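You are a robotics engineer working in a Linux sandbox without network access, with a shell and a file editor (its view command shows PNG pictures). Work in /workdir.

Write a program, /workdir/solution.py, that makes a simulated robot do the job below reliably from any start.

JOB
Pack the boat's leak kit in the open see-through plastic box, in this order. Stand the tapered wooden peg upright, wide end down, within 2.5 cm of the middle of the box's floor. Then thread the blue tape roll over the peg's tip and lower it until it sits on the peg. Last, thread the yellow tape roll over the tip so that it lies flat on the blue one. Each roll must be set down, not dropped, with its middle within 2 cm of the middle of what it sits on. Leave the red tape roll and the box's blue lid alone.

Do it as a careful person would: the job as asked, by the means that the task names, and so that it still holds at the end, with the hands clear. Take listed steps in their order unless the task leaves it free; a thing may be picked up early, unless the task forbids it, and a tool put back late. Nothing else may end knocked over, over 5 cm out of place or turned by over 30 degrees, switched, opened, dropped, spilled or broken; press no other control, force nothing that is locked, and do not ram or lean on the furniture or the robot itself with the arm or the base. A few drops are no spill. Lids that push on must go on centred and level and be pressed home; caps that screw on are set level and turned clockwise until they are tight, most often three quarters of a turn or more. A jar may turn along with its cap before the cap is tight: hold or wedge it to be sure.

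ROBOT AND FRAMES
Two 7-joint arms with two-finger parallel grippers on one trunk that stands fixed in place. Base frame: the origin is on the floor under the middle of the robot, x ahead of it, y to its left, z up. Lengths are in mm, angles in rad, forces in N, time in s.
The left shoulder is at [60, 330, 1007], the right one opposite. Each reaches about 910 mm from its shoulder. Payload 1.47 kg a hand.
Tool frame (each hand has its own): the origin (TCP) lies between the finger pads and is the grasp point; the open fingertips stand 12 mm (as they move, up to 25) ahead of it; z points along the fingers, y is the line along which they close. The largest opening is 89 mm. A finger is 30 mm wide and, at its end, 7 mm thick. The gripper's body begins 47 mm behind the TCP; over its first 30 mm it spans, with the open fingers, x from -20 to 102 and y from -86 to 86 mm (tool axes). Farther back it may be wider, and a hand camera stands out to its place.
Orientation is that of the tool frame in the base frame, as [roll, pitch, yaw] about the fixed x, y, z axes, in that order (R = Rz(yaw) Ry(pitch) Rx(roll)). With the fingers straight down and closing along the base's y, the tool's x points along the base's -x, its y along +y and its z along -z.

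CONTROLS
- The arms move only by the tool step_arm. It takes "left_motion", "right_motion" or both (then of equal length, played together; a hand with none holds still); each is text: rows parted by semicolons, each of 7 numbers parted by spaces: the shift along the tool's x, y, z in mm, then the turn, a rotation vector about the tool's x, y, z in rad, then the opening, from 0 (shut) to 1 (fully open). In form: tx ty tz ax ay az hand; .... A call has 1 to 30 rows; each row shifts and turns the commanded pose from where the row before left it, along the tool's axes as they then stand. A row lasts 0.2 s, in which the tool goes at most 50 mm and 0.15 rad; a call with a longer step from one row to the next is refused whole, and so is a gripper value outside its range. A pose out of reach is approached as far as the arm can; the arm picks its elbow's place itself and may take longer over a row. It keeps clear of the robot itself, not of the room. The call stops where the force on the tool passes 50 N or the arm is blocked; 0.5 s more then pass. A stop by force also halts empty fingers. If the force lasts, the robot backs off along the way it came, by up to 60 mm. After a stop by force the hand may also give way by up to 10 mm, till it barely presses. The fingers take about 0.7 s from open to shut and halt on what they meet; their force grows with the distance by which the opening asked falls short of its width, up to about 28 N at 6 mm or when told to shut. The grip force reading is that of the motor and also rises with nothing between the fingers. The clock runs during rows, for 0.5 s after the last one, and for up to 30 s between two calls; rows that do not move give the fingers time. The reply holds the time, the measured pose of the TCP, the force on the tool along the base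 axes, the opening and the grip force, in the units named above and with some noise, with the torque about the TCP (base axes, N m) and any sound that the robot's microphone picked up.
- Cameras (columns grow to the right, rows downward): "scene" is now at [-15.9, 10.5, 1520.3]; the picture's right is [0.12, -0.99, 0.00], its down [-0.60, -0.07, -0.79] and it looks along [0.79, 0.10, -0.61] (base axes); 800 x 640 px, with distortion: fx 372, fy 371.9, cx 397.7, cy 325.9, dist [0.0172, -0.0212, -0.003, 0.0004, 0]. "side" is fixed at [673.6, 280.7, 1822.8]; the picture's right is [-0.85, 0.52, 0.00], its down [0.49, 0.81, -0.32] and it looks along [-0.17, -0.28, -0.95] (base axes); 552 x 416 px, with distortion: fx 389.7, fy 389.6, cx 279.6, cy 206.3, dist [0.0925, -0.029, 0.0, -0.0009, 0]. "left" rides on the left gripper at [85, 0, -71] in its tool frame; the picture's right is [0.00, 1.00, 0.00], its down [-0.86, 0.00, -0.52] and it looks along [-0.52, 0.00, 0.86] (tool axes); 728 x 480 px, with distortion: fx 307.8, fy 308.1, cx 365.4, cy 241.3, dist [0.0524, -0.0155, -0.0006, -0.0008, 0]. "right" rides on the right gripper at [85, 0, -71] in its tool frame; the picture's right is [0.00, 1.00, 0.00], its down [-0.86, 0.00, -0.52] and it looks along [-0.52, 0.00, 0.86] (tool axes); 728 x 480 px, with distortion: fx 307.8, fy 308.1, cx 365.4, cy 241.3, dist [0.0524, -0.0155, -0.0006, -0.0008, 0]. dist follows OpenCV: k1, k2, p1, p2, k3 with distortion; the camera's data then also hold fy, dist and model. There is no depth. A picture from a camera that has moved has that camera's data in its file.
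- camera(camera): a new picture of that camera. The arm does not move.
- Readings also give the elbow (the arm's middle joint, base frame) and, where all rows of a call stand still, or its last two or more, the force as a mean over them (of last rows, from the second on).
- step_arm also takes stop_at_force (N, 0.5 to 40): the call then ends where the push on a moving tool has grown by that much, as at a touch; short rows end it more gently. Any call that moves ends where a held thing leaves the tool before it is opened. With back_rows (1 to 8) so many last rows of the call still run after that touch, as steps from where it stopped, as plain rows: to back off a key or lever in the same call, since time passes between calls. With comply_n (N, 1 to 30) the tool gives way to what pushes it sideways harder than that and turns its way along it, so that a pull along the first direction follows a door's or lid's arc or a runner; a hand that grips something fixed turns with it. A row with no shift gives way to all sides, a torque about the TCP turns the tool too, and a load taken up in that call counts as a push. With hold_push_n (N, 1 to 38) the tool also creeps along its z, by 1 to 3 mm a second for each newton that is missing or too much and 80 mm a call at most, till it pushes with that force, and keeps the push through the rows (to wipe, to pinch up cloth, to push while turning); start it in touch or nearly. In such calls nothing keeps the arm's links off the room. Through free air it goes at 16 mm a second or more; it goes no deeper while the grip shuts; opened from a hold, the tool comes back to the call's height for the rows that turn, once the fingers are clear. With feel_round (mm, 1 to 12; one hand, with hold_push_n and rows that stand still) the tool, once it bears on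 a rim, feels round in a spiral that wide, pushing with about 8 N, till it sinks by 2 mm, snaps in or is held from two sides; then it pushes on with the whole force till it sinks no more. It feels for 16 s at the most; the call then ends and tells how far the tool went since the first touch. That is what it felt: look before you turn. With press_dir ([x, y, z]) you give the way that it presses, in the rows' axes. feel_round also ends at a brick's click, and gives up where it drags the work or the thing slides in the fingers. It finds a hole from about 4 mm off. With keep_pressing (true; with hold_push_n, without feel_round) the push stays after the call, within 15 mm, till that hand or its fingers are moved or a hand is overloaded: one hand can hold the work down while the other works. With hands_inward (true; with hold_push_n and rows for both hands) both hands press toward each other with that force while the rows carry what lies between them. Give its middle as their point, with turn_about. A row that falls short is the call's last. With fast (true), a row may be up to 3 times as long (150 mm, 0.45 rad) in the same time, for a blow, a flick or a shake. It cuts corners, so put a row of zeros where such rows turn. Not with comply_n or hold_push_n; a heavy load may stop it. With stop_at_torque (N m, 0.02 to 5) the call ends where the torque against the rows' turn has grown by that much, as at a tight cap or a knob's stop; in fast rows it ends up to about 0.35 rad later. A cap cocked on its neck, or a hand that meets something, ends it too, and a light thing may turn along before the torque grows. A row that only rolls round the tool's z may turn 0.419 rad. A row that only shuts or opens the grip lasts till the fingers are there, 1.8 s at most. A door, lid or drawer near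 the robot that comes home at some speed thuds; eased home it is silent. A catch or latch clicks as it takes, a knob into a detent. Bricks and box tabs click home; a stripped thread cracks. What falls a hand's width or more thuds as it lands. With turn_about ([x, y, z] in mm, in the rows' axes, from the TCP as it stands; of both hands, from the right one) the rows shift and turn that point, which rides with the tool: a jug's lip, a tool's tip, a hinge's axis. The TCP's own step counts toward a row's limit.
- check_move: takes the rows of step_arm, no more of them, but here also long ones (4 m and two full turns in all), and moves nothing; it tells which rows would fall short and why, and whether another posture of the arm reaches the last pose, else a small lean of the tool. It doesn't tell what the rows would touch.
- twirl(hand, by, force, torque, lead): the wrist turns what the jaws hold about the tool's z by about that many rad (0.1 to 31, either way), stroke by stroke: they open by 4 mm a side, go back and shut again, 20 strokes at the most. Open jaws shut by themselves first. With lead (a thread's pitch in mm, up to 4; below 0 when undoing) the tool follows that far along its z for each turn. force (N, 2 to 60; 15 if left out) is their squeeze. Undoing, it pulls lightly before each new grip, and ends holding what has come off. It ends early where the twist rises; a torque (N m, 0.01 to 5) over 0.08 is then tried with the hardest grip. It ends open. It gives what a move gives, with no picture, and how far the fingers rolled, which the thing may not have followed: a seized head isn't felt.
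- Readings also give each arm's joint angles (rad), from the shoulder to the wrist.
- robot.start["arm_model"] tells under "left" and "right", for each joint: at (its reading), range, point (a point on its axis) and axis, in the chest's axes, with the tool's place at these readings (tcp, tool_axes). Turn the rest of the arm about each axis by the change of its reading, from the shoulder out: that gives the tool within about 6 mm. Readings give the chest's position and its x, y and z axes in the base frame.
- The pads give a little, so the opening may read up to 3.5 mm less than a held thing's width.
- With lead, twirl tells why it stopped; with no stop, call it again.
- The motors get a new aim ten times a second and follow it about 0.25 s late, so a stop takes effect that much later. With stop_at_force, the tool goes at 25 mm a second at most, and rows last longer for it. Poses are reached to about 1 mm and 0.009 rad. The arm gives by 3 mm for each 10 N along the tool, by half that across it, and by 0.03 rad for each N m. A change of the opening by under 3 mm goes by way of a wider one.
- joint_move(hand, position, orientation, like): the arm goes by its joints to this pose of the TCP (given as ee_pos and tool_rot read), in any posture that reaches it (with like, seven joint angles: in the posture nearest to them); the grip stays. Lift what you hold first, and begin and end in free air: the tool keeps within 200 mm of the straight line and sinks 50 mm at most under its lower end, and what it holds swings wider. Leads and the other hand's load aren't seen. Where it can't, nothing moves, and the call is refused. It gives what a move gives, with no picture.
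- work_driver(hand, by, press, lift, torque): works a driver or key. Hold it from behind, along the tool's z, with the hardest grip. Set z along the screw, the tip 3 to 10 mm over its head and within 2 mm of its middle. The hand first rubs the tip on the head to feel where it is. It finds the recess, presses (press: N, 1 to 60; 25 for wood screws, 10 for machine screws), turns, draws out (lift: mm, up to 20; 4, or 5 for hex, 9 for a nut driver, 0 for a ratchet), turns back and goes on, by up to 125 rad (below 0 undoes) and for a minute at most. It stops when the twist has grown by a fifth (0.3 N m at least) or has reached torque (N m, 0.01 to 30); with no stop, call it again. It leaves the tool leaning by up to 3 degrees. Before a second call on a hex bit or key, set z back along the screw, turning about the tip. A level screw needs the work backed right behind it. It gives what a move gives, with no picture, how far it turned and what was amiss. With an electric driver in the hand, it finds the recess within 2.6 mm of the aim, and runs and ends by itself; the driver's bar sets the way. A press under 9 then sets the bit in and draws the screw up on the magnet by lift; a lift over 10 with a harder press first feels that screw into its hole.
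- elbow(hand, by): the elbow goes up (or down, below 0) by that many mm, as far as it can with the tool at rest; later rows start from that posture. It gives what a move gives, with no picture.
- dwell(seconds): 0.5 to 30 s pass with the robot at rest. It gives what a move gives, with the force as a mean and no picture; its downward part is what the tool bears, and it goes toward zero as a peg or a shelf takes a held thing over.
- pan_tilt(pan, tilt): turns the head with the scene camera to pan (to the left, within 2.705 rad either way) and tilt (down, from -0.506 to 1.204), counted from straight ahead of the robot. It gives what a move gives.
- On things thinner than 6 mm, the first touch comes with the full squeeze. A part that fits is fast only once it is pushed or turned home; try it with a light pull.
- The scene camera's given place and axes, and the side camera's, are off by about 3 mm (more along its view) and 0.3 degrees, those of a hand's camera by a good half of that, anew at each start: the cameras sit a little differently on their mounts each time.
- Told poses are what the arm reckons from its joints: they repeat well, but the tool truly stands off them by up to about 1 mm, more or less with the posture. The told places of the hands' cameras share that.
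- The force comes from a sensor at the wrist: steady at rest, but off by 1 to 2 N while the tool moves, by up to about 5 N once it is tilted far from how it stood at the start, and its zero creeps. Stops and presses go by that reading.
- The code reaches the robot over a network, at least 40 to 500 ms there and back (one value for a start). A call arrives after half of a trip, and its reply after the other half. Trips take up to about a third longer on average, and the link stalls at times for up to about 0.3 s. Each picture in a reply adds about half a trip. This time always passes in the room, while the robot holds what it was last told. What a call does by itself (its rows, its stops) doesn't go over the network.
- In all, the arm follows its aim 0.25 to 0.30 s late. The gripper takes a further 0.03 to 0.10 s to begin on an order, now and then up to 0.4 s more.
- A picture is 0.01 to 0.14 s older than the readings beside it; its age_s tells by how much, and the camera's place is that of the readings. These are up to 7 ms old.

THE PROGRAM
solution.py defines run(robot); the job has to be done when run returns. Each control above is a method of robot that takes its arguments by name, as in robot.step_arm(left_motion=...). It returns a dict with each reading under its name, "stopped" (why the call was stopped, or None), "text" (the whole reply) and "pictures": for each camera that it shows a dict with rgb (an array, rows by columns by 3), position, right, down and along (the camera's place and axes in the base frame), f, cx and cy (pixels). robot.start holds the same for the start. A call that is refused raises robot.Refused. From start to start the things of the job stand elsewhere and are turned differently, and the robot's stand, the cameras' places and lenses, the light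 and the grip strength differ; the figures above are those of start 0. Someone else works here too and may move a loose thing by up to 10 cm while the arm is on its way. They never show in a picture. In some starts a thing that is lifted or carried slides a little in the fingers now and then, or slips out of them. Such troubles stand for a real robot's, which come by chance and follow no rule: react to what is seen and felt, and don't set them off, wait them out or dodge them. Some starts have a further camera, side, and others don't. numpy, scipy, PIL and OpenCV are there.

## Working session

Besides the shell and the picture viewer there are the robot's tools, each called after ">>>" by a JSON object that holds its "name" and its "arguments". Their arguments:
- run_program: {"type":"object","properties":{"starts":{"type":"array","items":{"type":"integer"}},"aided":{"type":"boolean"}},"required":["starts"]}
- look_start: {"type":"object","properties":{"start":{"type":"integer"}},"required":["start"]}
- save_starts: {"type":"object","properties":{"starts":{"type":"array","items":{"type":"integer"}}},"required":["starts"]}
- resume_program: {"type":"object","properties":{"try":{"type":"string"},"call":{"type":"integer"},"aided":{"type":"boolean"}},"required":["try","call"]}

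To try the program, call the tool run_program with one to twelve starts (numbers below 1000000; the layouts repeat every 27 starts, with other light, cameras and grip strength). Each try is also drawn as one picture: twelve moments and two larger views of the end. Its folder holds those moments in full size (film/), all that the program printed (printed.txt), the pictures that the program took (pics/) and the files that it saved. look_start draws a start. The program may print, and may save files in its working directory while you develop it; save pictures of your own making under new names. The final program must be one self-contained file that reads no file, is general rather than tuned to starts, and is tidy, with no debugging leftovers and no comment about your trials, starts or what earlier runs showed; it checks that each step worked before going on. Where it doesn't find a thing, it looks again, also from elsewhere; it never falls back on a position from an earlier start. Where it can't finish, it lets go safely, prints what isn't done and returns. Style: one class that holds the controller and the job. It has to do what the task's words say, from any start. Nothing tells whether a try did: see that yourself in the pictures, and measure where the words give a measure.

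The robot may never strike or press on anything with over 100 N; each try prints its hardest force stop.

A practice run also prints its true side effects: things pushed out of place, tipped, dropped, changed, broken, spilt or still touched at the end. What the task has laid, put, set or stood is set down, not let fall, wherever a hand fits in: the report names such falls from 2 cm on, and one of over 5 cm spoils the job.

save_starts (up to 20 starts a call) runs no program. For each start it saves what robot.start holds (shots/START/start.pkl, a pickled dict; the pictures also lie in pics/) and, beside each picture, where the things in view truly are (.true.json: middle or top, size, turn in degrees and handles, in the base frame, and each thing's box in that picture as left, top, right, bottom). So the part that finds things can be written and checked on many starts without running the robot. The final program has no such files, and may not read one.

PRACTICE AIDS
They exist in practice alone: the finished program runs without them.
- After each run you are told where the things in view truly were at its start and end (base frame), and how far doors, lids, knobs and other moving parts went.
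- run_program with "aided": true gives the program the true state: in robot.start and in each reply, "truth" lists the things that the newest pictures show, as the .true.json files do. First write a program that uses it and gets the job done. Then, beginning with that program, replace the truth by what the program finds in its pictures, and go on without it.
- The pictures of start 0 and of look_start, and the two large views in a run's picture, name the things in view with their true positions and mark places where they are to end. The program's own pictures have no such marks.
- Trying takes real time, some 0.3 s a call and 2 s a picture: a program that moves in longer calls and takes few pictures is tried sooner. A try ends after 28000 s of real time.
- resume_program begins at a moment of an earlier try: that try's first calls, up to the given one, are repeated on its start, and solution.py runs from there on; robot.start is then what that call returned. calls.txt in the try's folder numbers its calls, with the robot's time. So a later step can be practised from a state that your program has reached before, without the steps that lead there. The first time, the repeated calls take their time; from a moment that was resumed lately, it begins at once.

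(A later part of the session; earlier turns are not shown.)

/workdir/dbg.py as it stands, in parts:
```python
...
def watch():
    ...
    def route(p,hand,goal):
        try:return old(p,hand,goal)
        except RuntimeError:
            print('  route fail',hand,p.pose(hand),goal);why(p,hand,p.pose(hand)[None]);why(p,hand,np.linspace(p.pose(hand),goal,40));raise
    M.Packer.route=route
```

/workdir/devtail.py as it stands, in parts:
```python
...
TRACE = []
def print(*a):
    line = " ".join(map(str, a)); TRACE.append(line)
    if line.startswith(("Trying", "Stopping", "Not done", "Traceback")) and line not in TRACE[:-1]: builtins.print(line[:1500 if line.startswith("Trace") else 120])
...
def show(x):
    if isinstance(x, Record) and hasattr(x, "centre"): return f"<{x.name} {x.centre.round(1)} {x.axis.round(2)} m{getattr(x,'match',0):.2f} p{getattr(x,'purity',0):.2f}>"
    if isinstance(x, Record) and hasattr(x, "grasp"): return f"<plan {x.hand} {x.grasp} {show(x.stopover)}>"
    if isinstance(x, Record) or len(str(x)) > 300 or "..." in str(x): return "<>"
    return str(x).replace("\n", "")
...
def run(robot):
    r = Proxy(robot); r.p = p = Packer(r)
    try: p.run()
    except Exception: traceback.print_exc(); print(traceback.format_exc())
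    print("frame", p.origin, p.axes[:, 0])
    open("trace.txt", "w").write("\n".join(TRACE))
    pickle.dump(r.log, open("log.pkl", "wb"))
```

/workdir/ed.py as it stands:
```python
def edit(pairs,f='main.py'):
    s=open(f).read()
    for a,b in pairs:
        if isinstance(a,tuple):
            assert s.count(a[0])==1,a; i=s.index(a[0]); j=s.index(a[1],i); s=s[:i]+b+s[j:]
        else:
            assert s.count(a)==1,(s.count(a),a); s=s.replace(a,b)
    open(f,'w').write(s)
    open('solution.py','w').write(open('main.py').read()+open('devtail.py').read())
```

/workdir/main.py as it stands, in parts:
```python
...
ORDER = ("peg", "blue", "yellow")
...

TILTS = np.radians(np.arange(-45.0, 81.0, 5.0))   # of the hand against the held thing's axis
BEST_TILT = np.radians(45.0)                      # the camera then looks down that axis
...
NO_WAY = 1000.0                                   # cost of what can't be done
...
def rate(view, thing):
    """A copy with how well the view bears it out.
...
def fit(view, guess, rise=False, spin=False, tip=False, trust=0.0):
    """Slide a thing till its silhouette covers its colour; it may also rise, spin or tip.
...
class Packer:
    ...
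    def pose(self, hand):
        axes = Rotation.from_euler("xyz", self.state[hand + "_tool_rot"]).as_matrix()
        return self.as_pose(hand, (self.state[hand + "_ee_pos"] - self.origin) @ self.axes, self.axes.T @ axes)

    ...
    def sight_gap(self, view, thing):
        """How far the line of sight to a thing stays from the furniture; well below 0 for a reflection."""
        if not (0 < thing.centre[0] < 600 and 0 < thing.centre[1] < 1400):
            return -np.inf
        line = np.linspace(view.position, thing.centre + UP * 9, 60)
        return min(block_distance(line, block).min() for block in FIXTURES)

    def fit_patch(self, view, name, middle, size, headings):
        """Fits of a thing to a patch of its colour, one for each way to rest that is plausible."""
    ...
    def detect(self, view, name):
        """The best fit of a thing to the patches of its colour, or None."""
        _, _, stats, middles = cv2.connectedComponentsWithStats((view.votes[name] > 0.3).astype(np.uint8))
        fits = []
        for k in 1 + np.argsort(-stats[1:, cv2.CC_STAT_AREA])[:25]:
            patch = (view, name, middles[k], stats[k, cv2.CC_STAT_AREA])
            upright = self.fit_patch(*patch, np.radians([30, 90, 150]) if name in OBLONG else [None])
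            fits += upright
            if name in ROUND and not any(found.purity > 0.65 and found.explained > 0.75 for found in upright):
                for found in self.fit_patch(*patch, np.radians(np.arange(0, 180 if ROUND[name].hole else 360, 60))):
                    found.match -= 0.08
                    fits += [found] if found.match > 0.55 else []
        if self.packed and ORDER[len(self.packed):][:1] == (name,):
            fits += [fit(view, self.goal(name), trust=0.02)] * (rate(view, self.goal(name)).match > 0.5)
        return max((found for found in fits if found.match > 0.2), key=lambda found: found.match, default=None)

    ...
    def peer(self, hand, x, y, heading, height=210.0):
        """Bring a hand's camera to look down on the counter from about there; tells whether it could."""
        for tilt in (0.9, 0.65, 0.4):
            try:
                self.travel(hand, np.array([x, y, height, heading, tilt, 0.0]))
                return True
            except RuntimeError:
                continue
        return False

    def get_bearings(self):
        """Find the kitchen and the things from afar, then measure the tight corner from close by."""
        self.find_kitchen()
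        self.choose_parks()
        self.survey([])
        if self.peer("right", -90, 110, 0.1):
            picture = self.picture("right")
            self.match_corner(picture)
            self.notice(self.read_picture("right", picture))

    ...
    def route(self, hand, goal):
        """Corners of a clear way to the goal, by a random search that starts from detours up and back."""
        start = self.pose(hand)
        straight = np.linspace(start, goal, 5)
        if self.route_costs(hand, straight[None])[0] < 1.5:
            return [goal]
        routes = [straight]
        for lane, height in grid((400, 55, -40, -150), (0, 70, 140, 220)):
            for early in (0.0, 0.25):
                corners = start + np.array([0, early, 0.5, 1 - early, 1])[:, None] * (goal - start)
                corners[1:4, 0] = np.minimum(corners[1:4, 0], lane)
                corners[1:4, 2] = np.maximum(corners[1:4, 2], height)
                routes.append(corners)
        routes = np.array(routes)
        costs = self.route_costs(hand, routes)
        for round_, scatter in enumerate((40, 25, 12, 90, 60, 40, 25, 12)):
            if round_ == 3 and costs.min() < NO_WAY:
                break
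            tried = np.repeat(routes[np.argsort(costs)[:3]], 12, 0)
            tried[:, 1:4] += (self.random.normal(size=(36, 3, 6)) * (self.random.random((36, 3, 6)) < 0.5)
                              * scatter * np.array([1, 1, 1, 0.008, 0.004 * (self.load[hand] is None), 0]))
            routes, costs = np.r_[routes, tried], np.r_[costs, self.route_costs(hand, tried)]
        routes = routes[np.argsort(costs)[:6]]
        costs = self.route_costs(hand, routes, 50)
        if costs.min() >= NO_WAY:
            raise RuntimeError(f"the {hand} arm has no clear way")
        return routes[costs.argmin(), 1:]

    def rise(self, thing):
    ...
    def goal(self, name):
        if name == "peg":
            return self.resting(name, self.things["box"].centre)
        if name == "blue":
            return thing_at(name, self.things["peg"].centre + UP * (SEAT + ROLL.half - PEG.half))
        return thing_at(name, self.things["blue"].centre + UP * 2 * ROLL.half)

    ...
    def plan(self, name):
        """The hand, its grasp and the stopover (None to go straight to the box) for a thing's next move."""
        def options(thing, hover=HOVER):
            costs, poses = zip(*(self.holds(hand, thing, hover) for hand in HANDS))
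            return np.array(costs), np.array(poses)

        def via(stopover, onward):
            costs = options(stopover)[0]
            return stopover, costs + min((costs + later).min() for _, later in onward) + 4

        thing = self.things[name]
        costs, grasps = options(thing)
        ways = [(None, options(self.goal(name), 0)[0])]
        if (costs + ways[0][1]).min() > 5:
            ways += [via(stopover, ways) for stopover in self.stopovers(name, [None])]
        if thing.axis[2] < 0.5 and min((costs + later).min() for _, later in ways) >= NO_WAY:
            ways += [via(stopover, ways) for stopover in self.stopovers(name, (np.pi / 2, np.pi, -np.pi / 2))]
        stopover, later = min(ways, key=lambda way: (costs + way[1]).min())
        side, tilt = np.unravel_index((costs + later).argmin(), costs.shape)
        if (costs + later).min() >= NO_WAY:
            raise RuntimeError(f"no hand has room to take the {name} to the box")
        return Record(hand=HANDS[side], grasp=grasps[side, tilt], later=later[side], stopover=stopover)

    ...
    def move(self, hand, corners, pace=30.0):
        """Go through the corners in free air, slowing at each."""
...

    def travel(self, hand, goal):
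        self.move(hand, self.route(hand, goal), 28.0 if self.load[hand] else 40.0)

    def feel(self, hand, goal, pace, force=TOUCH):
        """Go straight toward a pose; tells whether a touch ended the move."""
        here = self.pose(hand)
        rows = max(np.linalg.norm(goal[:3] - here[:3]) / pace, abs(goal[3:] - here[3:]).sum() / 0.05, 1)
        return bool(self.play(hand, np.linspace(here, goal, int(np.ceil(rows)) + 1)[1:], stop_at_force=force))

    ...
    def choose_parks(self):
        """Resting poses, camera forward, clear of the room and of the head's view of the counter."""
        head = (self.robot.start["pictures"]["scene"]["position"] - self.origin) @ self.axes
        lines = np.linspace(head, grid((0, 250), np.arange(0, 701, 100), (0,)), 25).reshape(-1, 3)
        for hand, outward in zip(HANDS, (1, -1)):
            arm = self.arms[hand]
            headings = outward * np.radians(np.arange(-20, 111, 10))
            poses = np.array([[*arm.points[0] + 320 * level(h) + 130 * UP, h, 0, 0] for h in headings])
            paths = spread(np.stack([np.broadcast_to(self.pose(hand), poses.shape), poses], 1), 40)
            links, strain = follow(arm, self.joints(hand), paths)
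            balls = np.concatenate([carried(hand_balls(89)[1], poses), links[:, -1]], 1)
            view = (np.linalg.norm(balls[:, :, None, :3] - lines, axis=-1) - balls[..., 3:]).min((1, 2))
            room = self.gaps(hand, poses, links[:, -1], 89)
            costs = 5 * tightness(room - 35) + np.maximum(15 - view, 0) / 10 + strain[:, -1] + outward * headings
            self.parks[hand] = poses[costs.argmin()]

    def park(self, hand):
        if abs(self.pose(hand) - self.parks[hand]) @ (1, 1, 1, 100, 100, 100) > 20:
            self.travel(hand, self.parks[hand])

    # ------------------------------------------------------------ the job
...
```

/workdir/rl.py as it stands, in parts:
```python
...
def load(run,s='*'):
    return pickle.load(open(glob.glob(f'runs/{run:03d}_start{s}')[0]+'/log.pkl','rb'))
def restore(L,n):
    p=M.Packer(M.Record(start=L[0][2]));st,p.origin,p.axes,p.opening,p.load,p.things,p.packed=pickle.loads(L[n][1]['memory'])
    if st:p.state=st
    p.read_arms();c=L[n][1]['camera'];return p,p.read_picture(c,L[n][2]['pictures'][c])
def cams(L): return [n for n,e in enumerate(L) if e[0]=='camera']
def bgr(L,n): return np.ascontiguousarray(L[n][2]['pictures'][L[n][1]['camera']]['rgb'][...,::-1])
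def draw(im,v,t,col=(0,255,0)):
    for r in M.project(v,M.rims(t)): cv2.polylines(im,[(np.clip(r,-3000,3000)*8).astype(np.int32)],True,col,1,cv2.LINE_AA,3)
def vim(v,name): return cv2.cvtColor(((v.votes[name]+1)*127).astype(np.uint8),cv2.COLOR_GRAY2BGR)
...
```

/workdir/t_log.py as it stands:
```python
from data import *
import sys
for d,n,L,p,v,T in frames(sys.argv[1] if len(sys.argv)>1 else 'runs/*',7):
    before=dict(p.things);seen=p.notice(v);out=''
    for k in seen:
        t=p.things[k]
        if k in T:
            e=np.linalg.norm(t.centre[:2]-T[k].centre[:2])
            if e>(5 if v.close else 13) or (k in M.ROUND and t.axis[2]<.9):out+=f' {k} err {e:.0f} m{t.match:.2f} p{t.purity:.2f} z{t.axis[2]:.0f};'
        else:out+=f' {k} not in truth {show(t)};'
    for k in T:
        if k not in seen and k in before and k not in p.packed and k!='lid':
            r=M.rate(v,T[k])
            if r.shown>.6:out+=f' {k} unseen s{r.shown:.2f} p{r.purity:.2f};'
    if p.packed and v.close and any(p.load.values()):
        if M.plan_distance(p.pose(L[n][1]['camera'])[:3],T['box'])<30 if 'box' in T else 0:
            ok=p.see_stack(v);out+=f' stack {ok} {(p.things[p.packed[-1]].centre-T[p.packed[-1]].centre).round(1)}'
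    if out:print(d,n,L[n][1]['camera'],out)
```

```bash
cd /workdir && python - <<'E'
from ed import edit
edit([
('''        if self.packed and ORDER[len(self.packed):][:1] == (name,):
            fits += [fit(view, self.goal(name), trust=0.02)] * (rate(view, self.goal(name)).match > 0.5)
''','''        could_be_on_peg = self.packed and ORDER[len(self.packed):][:1] == (name,)
        if could_be_on_peg and rate(view, self.goal(name)).match > 0.5:
            fits.append(fit(view, self.goal(name), trust=0.02))
'''),
])
edit([('except Exception: traceback.print_exc(); print(traceback.format_exc())','except Exception: TRACE.append(traceback.format_exc()); builtins.print("CRASH", traceback.format_exc()[-150:])')],'devtail.py')
E
export OMP_NUM_THREADS=1; timeout 300 python t_log.py 'runs/009_start2' | tail -4 | cut -c1-150; grep -E "^(detect.*(peg|box)|plan|Trying|match)" runs/010_start25/trace.txt | head -14 | cut -c1-130; grep -c " OK " /tmp/lie.txt; grep -c "FAIL" /tmp/lie.txt; python t_dist.py 'runs/010*'
```

```text
match_kitchen(<>) -> True [ 512.95 -351.04  910.  ] -0.0030 [2.4s]
detect(<>, box) -> <box [ 47.3 132.   34. ] [-0.04  1.    0.  ] m0.93 p0.99>  [0.1s]
detect(<>, peg) -> <peg [ 38.3 485.9  37.5] [0. 0. 1.] m0.75 p1.00>  [0.2s]
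match_corner(<>) -> None [ 515.96 -346.05  910.  ] -0.0030 [0.0s]
detect(<>, box) -> <box [ 50.8 132.6  34. ] [-0.03  1.    0.  ] m0.96 p1.00>  [0.1s]
detect(<>, peg) -> <peg [ 23.  461.3  14.2] [-0.59 -0.79 -0.13] m0.73 p0.99>  [0.3s]
Trying again: no hand has room to take the peg to the box
detect(<>, box) -> <box [ 44.9 127.5  34. ] [-0.02  1.    0.  ] m0.90 p0.99>  [0.1s]
detect(<>, peg) -> <peg [ 36.  480.9  37.5] [0. 0. 1.] m0.73 p1.00>  [0.1s]
detect(<>, box) -> None  [0.0s]
detect(<>, peg) -> <peg [ 40.7 489.8  37.5] [0. 0. 1.] m0.66 p0.91>  [0.2s]
plan(peg) -> <plan left [ 34.93 491.86  62.24  -0.35   0.61  -0.  ] None>  [1.5s]
detect(<>, box) -> None  [0.0s]
detect(<>, peg) -> <peg [ 41.3 486.8  37.5] [0. 0. 1.] m0.81 p1.00>  [0.2s]
11
15
010_start12
010_start13 | #16 peg slid [ 0. -2. -1.] tilt 1
010_start14
010_start16
010_start17
010_start19
010_start20
010_start22 | #14 peg slid [ 0. -3. -0.] tilt 1
010_start23
010_start24
010_start25 | #20 peg slid [ 1. -2. -0.] tilt 1
010_start26 | #14 peg slid [-0. -2.  0.] tilt 0 | #18 peg slid [-0.  0. -0.] tilt 11Traceback (most recent call last):
  File "/workdir/t_log.py", line 17, in <module>
    ok=p.see_stack(v);out+=f' stack {ok} {(p.things[p.packed[-1]].centre-T[p.packed[-1]].centre).round(1)}'
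TypeError: Packer.see_stack() missing 1 required positional argument: 'names'
```

```bash
cd /workdir && sed -i 's/p.see_stack(v)/p.see_stack(v,p.packed)/' t_log.py t_cal.py t_stack.py && python - <<'E'
from data import *
L=load(10,25);n=cams(L)[1];p,v=restore(L,n);name='peg'
_, _, stats, middles = cv2.connectedComponentsWithStats((v.votes[name] > 0.3).astype(np.uint8))
im=vim(v,name);b=bgr(L,n)
for k in 1+np.argsort(-stats[1:,4])[:25]:
    for f in p.fit_patch(v,name,middles[k],stats[k,4],[None]):
        print(show(f),f.purity,f.explained,stats[k]);draw(im,v,f)
cv2.imwrite('viz/a.png',cv2.resize(np.hstack([b[60:260,:220],im[60:260,:220]]),None,fx=2,fy=2))
E
```

```text
<peg [ 24.2 452.3  37.5] [0. 0. 1.] m0.66> 0.9218636131711522 0.6877022107802131 [   0  161   84   77 3195]
<peg [203.5 497.3  37.5] [0. 0. 1.] m-0.25> -0.5455654906106869 0.6135832291907901 [ 39  45  63  52 390]
```

View /workdir/viz/a.png

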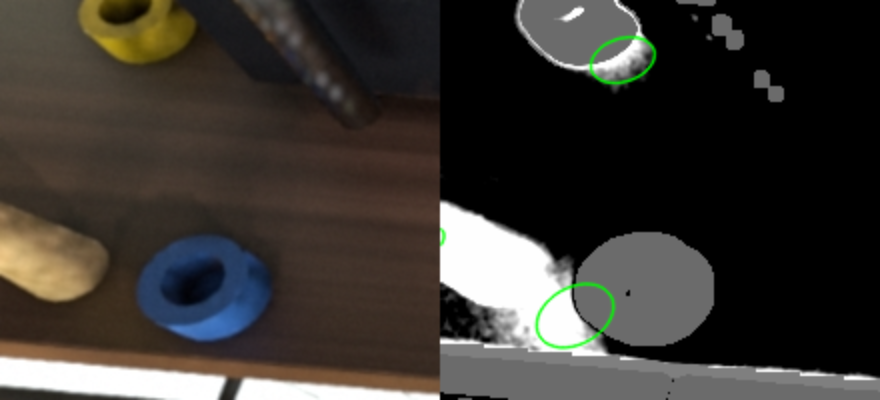

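```bash
cd /workdir && python - <<'E'
from ed import edit
edit([
('''        gone = self.sight_gap(view, known) > 10''','''        if known.axis[2] > 0.5 and known.purity > 0.75 and known.match > 0.35:
            return known
        gone = self.sight_gap(view, known) > 10'''),
])
E
export OMP_NUM_THREADS=1; (timeout 500 python t_log.py 'runs/009_start[23]' > /tmp/a 2>&1 & timeout 500 python t_log.py 'runs/010_start2[56]' >/tmp/b 2>&1; wait); cat /tmp/a /tmp/b | grep -E "Error|err [0-9]{2}|z-0" | cut -c1-150; grep -E "^>>|OK|FAIL" /tmp/lie.txt | sed -E 's/Trying again.*//; s/cpu.*pics [0-9]+//' | tr -d '\n' | sed 's/>> lie/\n/g' | grep FAIL | cut -c1-150
```

```text
 2 peg [114. 348.  14.] [-0.27 -0.95 -0.13] 2 FAIL  
 5 peg [156. 514.  14.] [ 0.92 -0.36 -0.13] 5 FAIL  
 6 peg [157. 489.  14.] [ 0.7  -0.7  -0.13] 6 FAIL  
 7 peg [ 52. 305.  14.] [ 0.98 -0.17 -0.13] 7 FAIL  
 8 peg [ 35. 368.  14.] [-0.12  0.98 -0.13]   route fail right [108.33 527.82  86.23   1.05   1.13   0.  ] [-129.22 -220.57  226.9    -1.05    0.     
 9 peg [129. 451.  14.] [ 0.98  0.12 -0.13] 9 FAIL  
 10 peg [ 41. 379.  14.] [ 0.58  0.81 -0.13]   route fail right [ 55.66 437.08  48.97   0.59   0.7   -0.  ] [ 78.01 126.62 129.1   -1.57   0.7    0.  
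 11 peg [ 24. 252.  14.] [ 0.97  0.21 -0.13] 11 FAIL  
 14 peg [ 79. 434.  14.] [ 0.97  0.21 -0.13] 14 FAIL  
 16 peg [ 69. 418.  14.] [ 0.98  0.15 -0.13] 16 FAIL  
 17 peg [160. 491.  14.] [ 0.96  0.25 -0.13] 17 FAIL  
 20 peg [ 93. 343.  14.] [ 0.87  0.48 -0.13] 20 FAIL  
 22 peg [111. 361.  14.] [ 0.8   0.58 -0.13] 22 FAIL  
 23 peg [ 36. 429.  14.] [ 0.94 -0.3  -0.13] 23 FAIL  
 25 peg [ 37. 279.  14.] [ 0.6  -0.79 -0.13] 25 FAIL  
```

```bash
cd /workdir && pkill -f stress.py; python - <<'E'
from ed import edit
edit([
('TILTS = np.radians(np.arange(-45.0, 81.0, 5.0))   # of','TILTS = np.radians(np.r_[-55:81:5, 90:141:10])    # of'),
('''        if costs.min() >= NO_WAY:
            raise RuntimeError(f"the {hand} arm has no clear way")
        return routes[costs.argmin(), 1:]
''','''        return routes[costs.argmin(), 1:] if costs.min() < NO_WAY else None
'''),
('"""Corners of a clear way to the goal, by a random search that starts from detours up and back."""','"""Corners of a clear way to the goal, or None; a random search that starts from detours up and back."""'),
(('    def travel(self','    def feel'),'''    def travel_to_any(self, hand, goals):
        """Go to the first of these poses to which there is a clear way; tells whether there was one."""
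        for goal in goals:
            corners = self.route(hand, goal)
            if corners is not None:
                self.move(hand, corners, 28.0 if self.load[hand] else 40.0)
                return True
        return False

    def travel(self, hand, goal):
        if not self.travel_to_any(hand, [goal]):
            raise RuntimeError(f"the {hand} arm has no clear way")

'''),
(('        for tilt in (0.9, 0.65, 0.4):','    def get_bearings'),'''        return self.travel_to_any(hand, [np.array([x, y, height, heading, tilt, 0]) for tilt in (0.9, 0.65, 0.4)])

'''),
('self.parks[hand] = poses[costs.argmin()]','self.parks[hand] = poses[np.argsort(costs)[:8:2]]'),
('''        if abs(self.pose(hand) - self.parks[hand]) @ (1, 1, 1, 100, 100, 100) > 20:
            self.travel(hand, self.parks[hand])
''','''        if (abs(self.pose(hand) - self.parks[hand]) @ (1, 1, 1, 100, 100, 100)).min() > 20:
            backed_off = np.array([-120, self.pose(hand)[1], 220, 0, 0.4, 0])
            if not self.travel_to_any(hand, self.parks[hand]) and self.travel_to_any(hand, [backed_off]):
                self.travel_to_any(hand, self.parks[hand])
'''),
('(np.pi / 2, np.pi, -np.pi / 2)','np.radians([90, 135, -135, -90])'),
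])
s=open('dbg.py').read()
s=s.replace("""        try:return old(p,hand,goal)
        except RuntimeError:
""","""        r=old(p,hand,goal)
        if r is not None:return r
        else:
""").replace(";raise\n","\n");open('dbg.py','w').write(s)
E
export OMP_NUM_THREADS=1; python fake.py 21 | cut -c1-100 && (nohup python stress.py lie $(seq 0 29) > /tmp/lie.txt 2>&1 &)
```

```text
21 OK cpu 17 sim 130 calls 61 pics 23 L pick peg h-80 t45 put [ 60. 460.  37.] h-60 t45; R pick peg 
```

>>> {"name": "run_program", "arguments": {"starts": [39,40,48], "aided": true}}

```text
start 39: the program ran to its end; ended at 178 s after 89 calls; force stops 0; side effects: none; picture: runs/011_start39/film.png
truly, at the start (base frame, mm): softwood bung middle [571.0, -89.0, 947.0], turned 77.0 degrees; blue box top [595.0, -240.0, 914.0], turned -90.0 degrees; insulating tape roll middle [691.0, 267.0, 919.0], turned 155.0 degrees; insulating tape roll middle [802.0, 181.0, 919.0], turned -68.0 degrees; upper basket key middle [686.0, -165.0, 1180.0], slid to -0.0 (shut 0.0, open 3.0); insulating tape roll middle [580.0, 250.0, 919.0], turned -90.0 degrees; lower basket key middle [686.0, -165.0, 1070.0], slid to -0.0 (shut 0.0, open 3.0); food box middle [595.0, -240.0, 944.0], turned -90.0 degrees; air fryer heat dial middle [674.0, -165.0, 985.0], turned to 140.0 degrees (shut 0.0, open 210.0); upper air fryer drawer middle [760.0, -28.0, 1179.0], slid to 0.0 (shut 0.0, open 220.0)
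truly, at the end (base frame, mm): softwood bung middle [597.0, -240.0, 951.0], turned 127.0 degrees; blue box top [595.0, -240.0, 914.0], turned -90.0 degrees; insulating tape roll middle [597.0, -240.0, 961.0], turned 143.0 degrees; insulating tape roll middle [596.0, -239.0, 979.0], turned -105.0 degrees; insulating tape roll middle [580.0, 250.0, 919.0], turned -90.0 degrees; food box middle [595.0, -240.0, 944.0], turned -90.0 degrees; upper basket key middle [686.0, -165.0, 1180.0], slid to -0.0 (shut 0.0, open 3.0); lower basket key middle [686.0, -165.0, 1070.0], slid to -0.0 (shut 0.0, open 3.0); air fryer heat dial middle [674.0, -165.0, 985.0], turned to 140.0 degrees (shut 0.0, open 210.0); lid middle [650.0, 430.0, 915.0], turned -90.0 degrees; microwave door middle [608.0, -594.0, 1222.0], turned to 0.0 degrees (shut 0.0, open 100.0)
truly, parts that move: upper basket key slides from 0 (shut) to 3 (open) mm: -0 at the start, -0 to -0 on the way, -0 at the end; lower basket key slides from 0 (shut) to 3 (open) mm: -0 at the start, -0 to -0 on the way, -0 at the end; air fryer heat dial turns from 0 (shut) to 210 (open) degrees: 140 at the start, 140 to 140 on the way, 140 at the end; upper air fryer drawer slides from 0 (shut) to 220 (open) mm: 0 at the start, 0 to 0 on the way, 0 at the end; microwave door turns from 0 (shut) to 100 (open) degrees: 0 at the start, 0 to 0 on the way, 0 at the end; lower air fryer drawer slides from 0 (shut) to 220 (open) mm: 0 at the start, 0 to 0 on the way, 0 at the end; dry goods drawer slides from 0 (shut) to 450 (open) mm: 0 at the start, 0 to 0 on the way, 0 at the end

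start 40: the program ran to its end; ended at 177 s after 87 calls; force stops 0; side effects: none; picture: runs/011_start40/film.png
truly, at the start (base frame, mm): softwood bung middle [602.0, 11.0, 947.0], turned -99.0 degrees; blue box top [645.0, -140.0, 914.0], turned -90.0 degrees; insulating tape roll middle [681.0, 149.0, 919.0], turned 96.0 degrees; insulating tape roll middle [756.0, 233.0, 919.0], turned 133.0 degrees; upper basket key middle [736.0, -65.0, 1180.0], slid to -0.0 (shut 0.0, open 3.0); food box middle [645.0, -140.0, 944.0], turned -90.0 degrees; lower basket key middle [736.0, -65.0, 1070.0], slid to -0.0 (shut 0.0, open 3.0); air fryer heat dial middle [724.0, -65.0, 985.0], turned to 140.0 degrees (shut 0.0, open 210.0); insulating tape roll middle [630.0, 350.0, 919.0], turned -90.0 degrees
truly, at the end (base frame, mm): softwood bung middle [644.0, -135.0, 951.0], turned -48.0 degrees; blue box top [645.0, -140.0, 914.0], turned -90.0 degrees; insulating tape roll middle [644.0, -135.0, 961.0], turned 107.0 degrees; insulating tape roll middle [643.0, -135.0, 979.0], turned 163.0 degrees; insulating tape roll middle [630.0, 350.0, 919.0], turned -90.0 degrees; food box middle [645.0, -140.0, 944.0], turned -90.0 degrees; upper basket key middle [736.0, -65.0, 1180.0], slid to -0.0 (shut 0.0, open 3.0); lower basket key middle [736.0, -65.0, 1070.0], slid to -0.0 (shut 0.0, open 3.0); microwave door middle [658.0, -494.0, 1222.0], turned to 0.0 degrees (shut 0.0, open 100.0); air fryer heat dial middle [724.0, -65.0, 985.0], turned to 140.0 degrees (shut 0.0, open 210.0); lid middle [700.0, 530.0, 915.0], turned -90.0 degrees
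truly, parts that move: upper basket key slides from 0 (shut) to 3 (open) mm: -0 at the start, -0 to -0 on the way, -0 at the end; lower basket key slides from 0 (shut) to 3 (open) mm: -0 at the start, -0 to -0 on the way, -0 at the end; air fryer heat dial turns from 0 (shut) to 210 (open) degrees: 140 at the start, 140 to 140 on the way, 140 at the end; microwave door turns from 0 (shut) to 100 (open) degrees: 0 at the start, 0 to 0 on the way, 0 at the end; upper air fryer drawer slides from 0 (shut) to 220 (open) mm: 0 at the start, 0 to 0 on the way, 0 at the end; lower air fryer drawer slides from 0 (shut) to 220 (open) mm: 0 at the start, 0 to 0 on the way, 0 at the end; mug cupboard door turns from 0 (shut) to 100 (open) degrees: 0 at the start, 0 to 0 on the way, 0 at the end; dry goods drawer slides from 0 (shut) to 450 (open) mm: 0 at the start, 0 to 0 on the way, 0 at the end

start 48: the program ran to its end; ended at 188 s after 84 calls; force stops 0; side effects: none; picture: runs/011_start48/film.png
truly, at the start (base frame, mm): softwood bung middle [720.0, 260.0, 947.0], turned 23.0 degrees; blue box top [873.0, -103.0, 914.0], turned -45.0 degrees; insulating tape roll middle [709.0, 52.0, 919.0], turned -67.0 degrees; insulating tape roll middle [636.0, 279.0, 919.0], turned -146.0 degrees; insulating tape roll middle [516.0, 233.0, 919.0], turned -45.0 degrees; lid middle [438.0, 410.0, 915.0], turned -45.0 degrees
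truly, at the end (base frame, mm): softwood bung middle [872.0, -100.0, 951.0], turned 23.0 degrees; blue box top [873.0, -103.0, 914.0], turned -45.0 degrees; insulating tape roll middle [872.0, -100.0, 961.0], turned -57.0 degrees; insulating tape roll middle [873.0, -98.0, 979.0], turned -178.0 degrees; lid middle [438.0, 410.0, 915.0], turned -45.0 degrees; flat cheese box middle [587.0, 700.0, 1134.0], turned -40.0 degrees; flat cheese box middle [580.0, 707.0, 1105.0], turned -45.0 degrees; bread bin lid middle [555.0, 711.0, 1066.0], turned -45.0 degrees; insulating tape roll middle [516.0, 233.0, 919.0], turned -45.0 degrees; bread bin middle [566.0, 721.0, 978.0], turned -45.0 degrees; slate board middle [559.0, 714.0, 913.0], turned -45.0 degrees
truly, parts that move: lower basket key slides from 0 (shut) to 3 (open) mm: -0 at the start, -0 to -0 on the way, -0 at the end; upper basket key slides from 0 (shut) to 3 (open) mm: -0 at the start, -0 to -0 on the way, -0 at the end; air fryer heat dial turns from 0 (shut) to 210 (open) degrees: 140 at the start, 140 to 140 on the way, 140 at the end; upper air fryer drawer slides from 0 (shut) to 220 (open) mm: 0 at the start, 0 to 0 on the way, 0 at the end; lower air fryer drawer slides from 0 (shut) to 220 (open) mm: 0 at the start, 0 to 0 on the way, 0 at the end; dry goods drawer slides from 0 (shut) to 450 (open) mm: 0 at the start, 0 to 0 on the way, 0 at the end
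```

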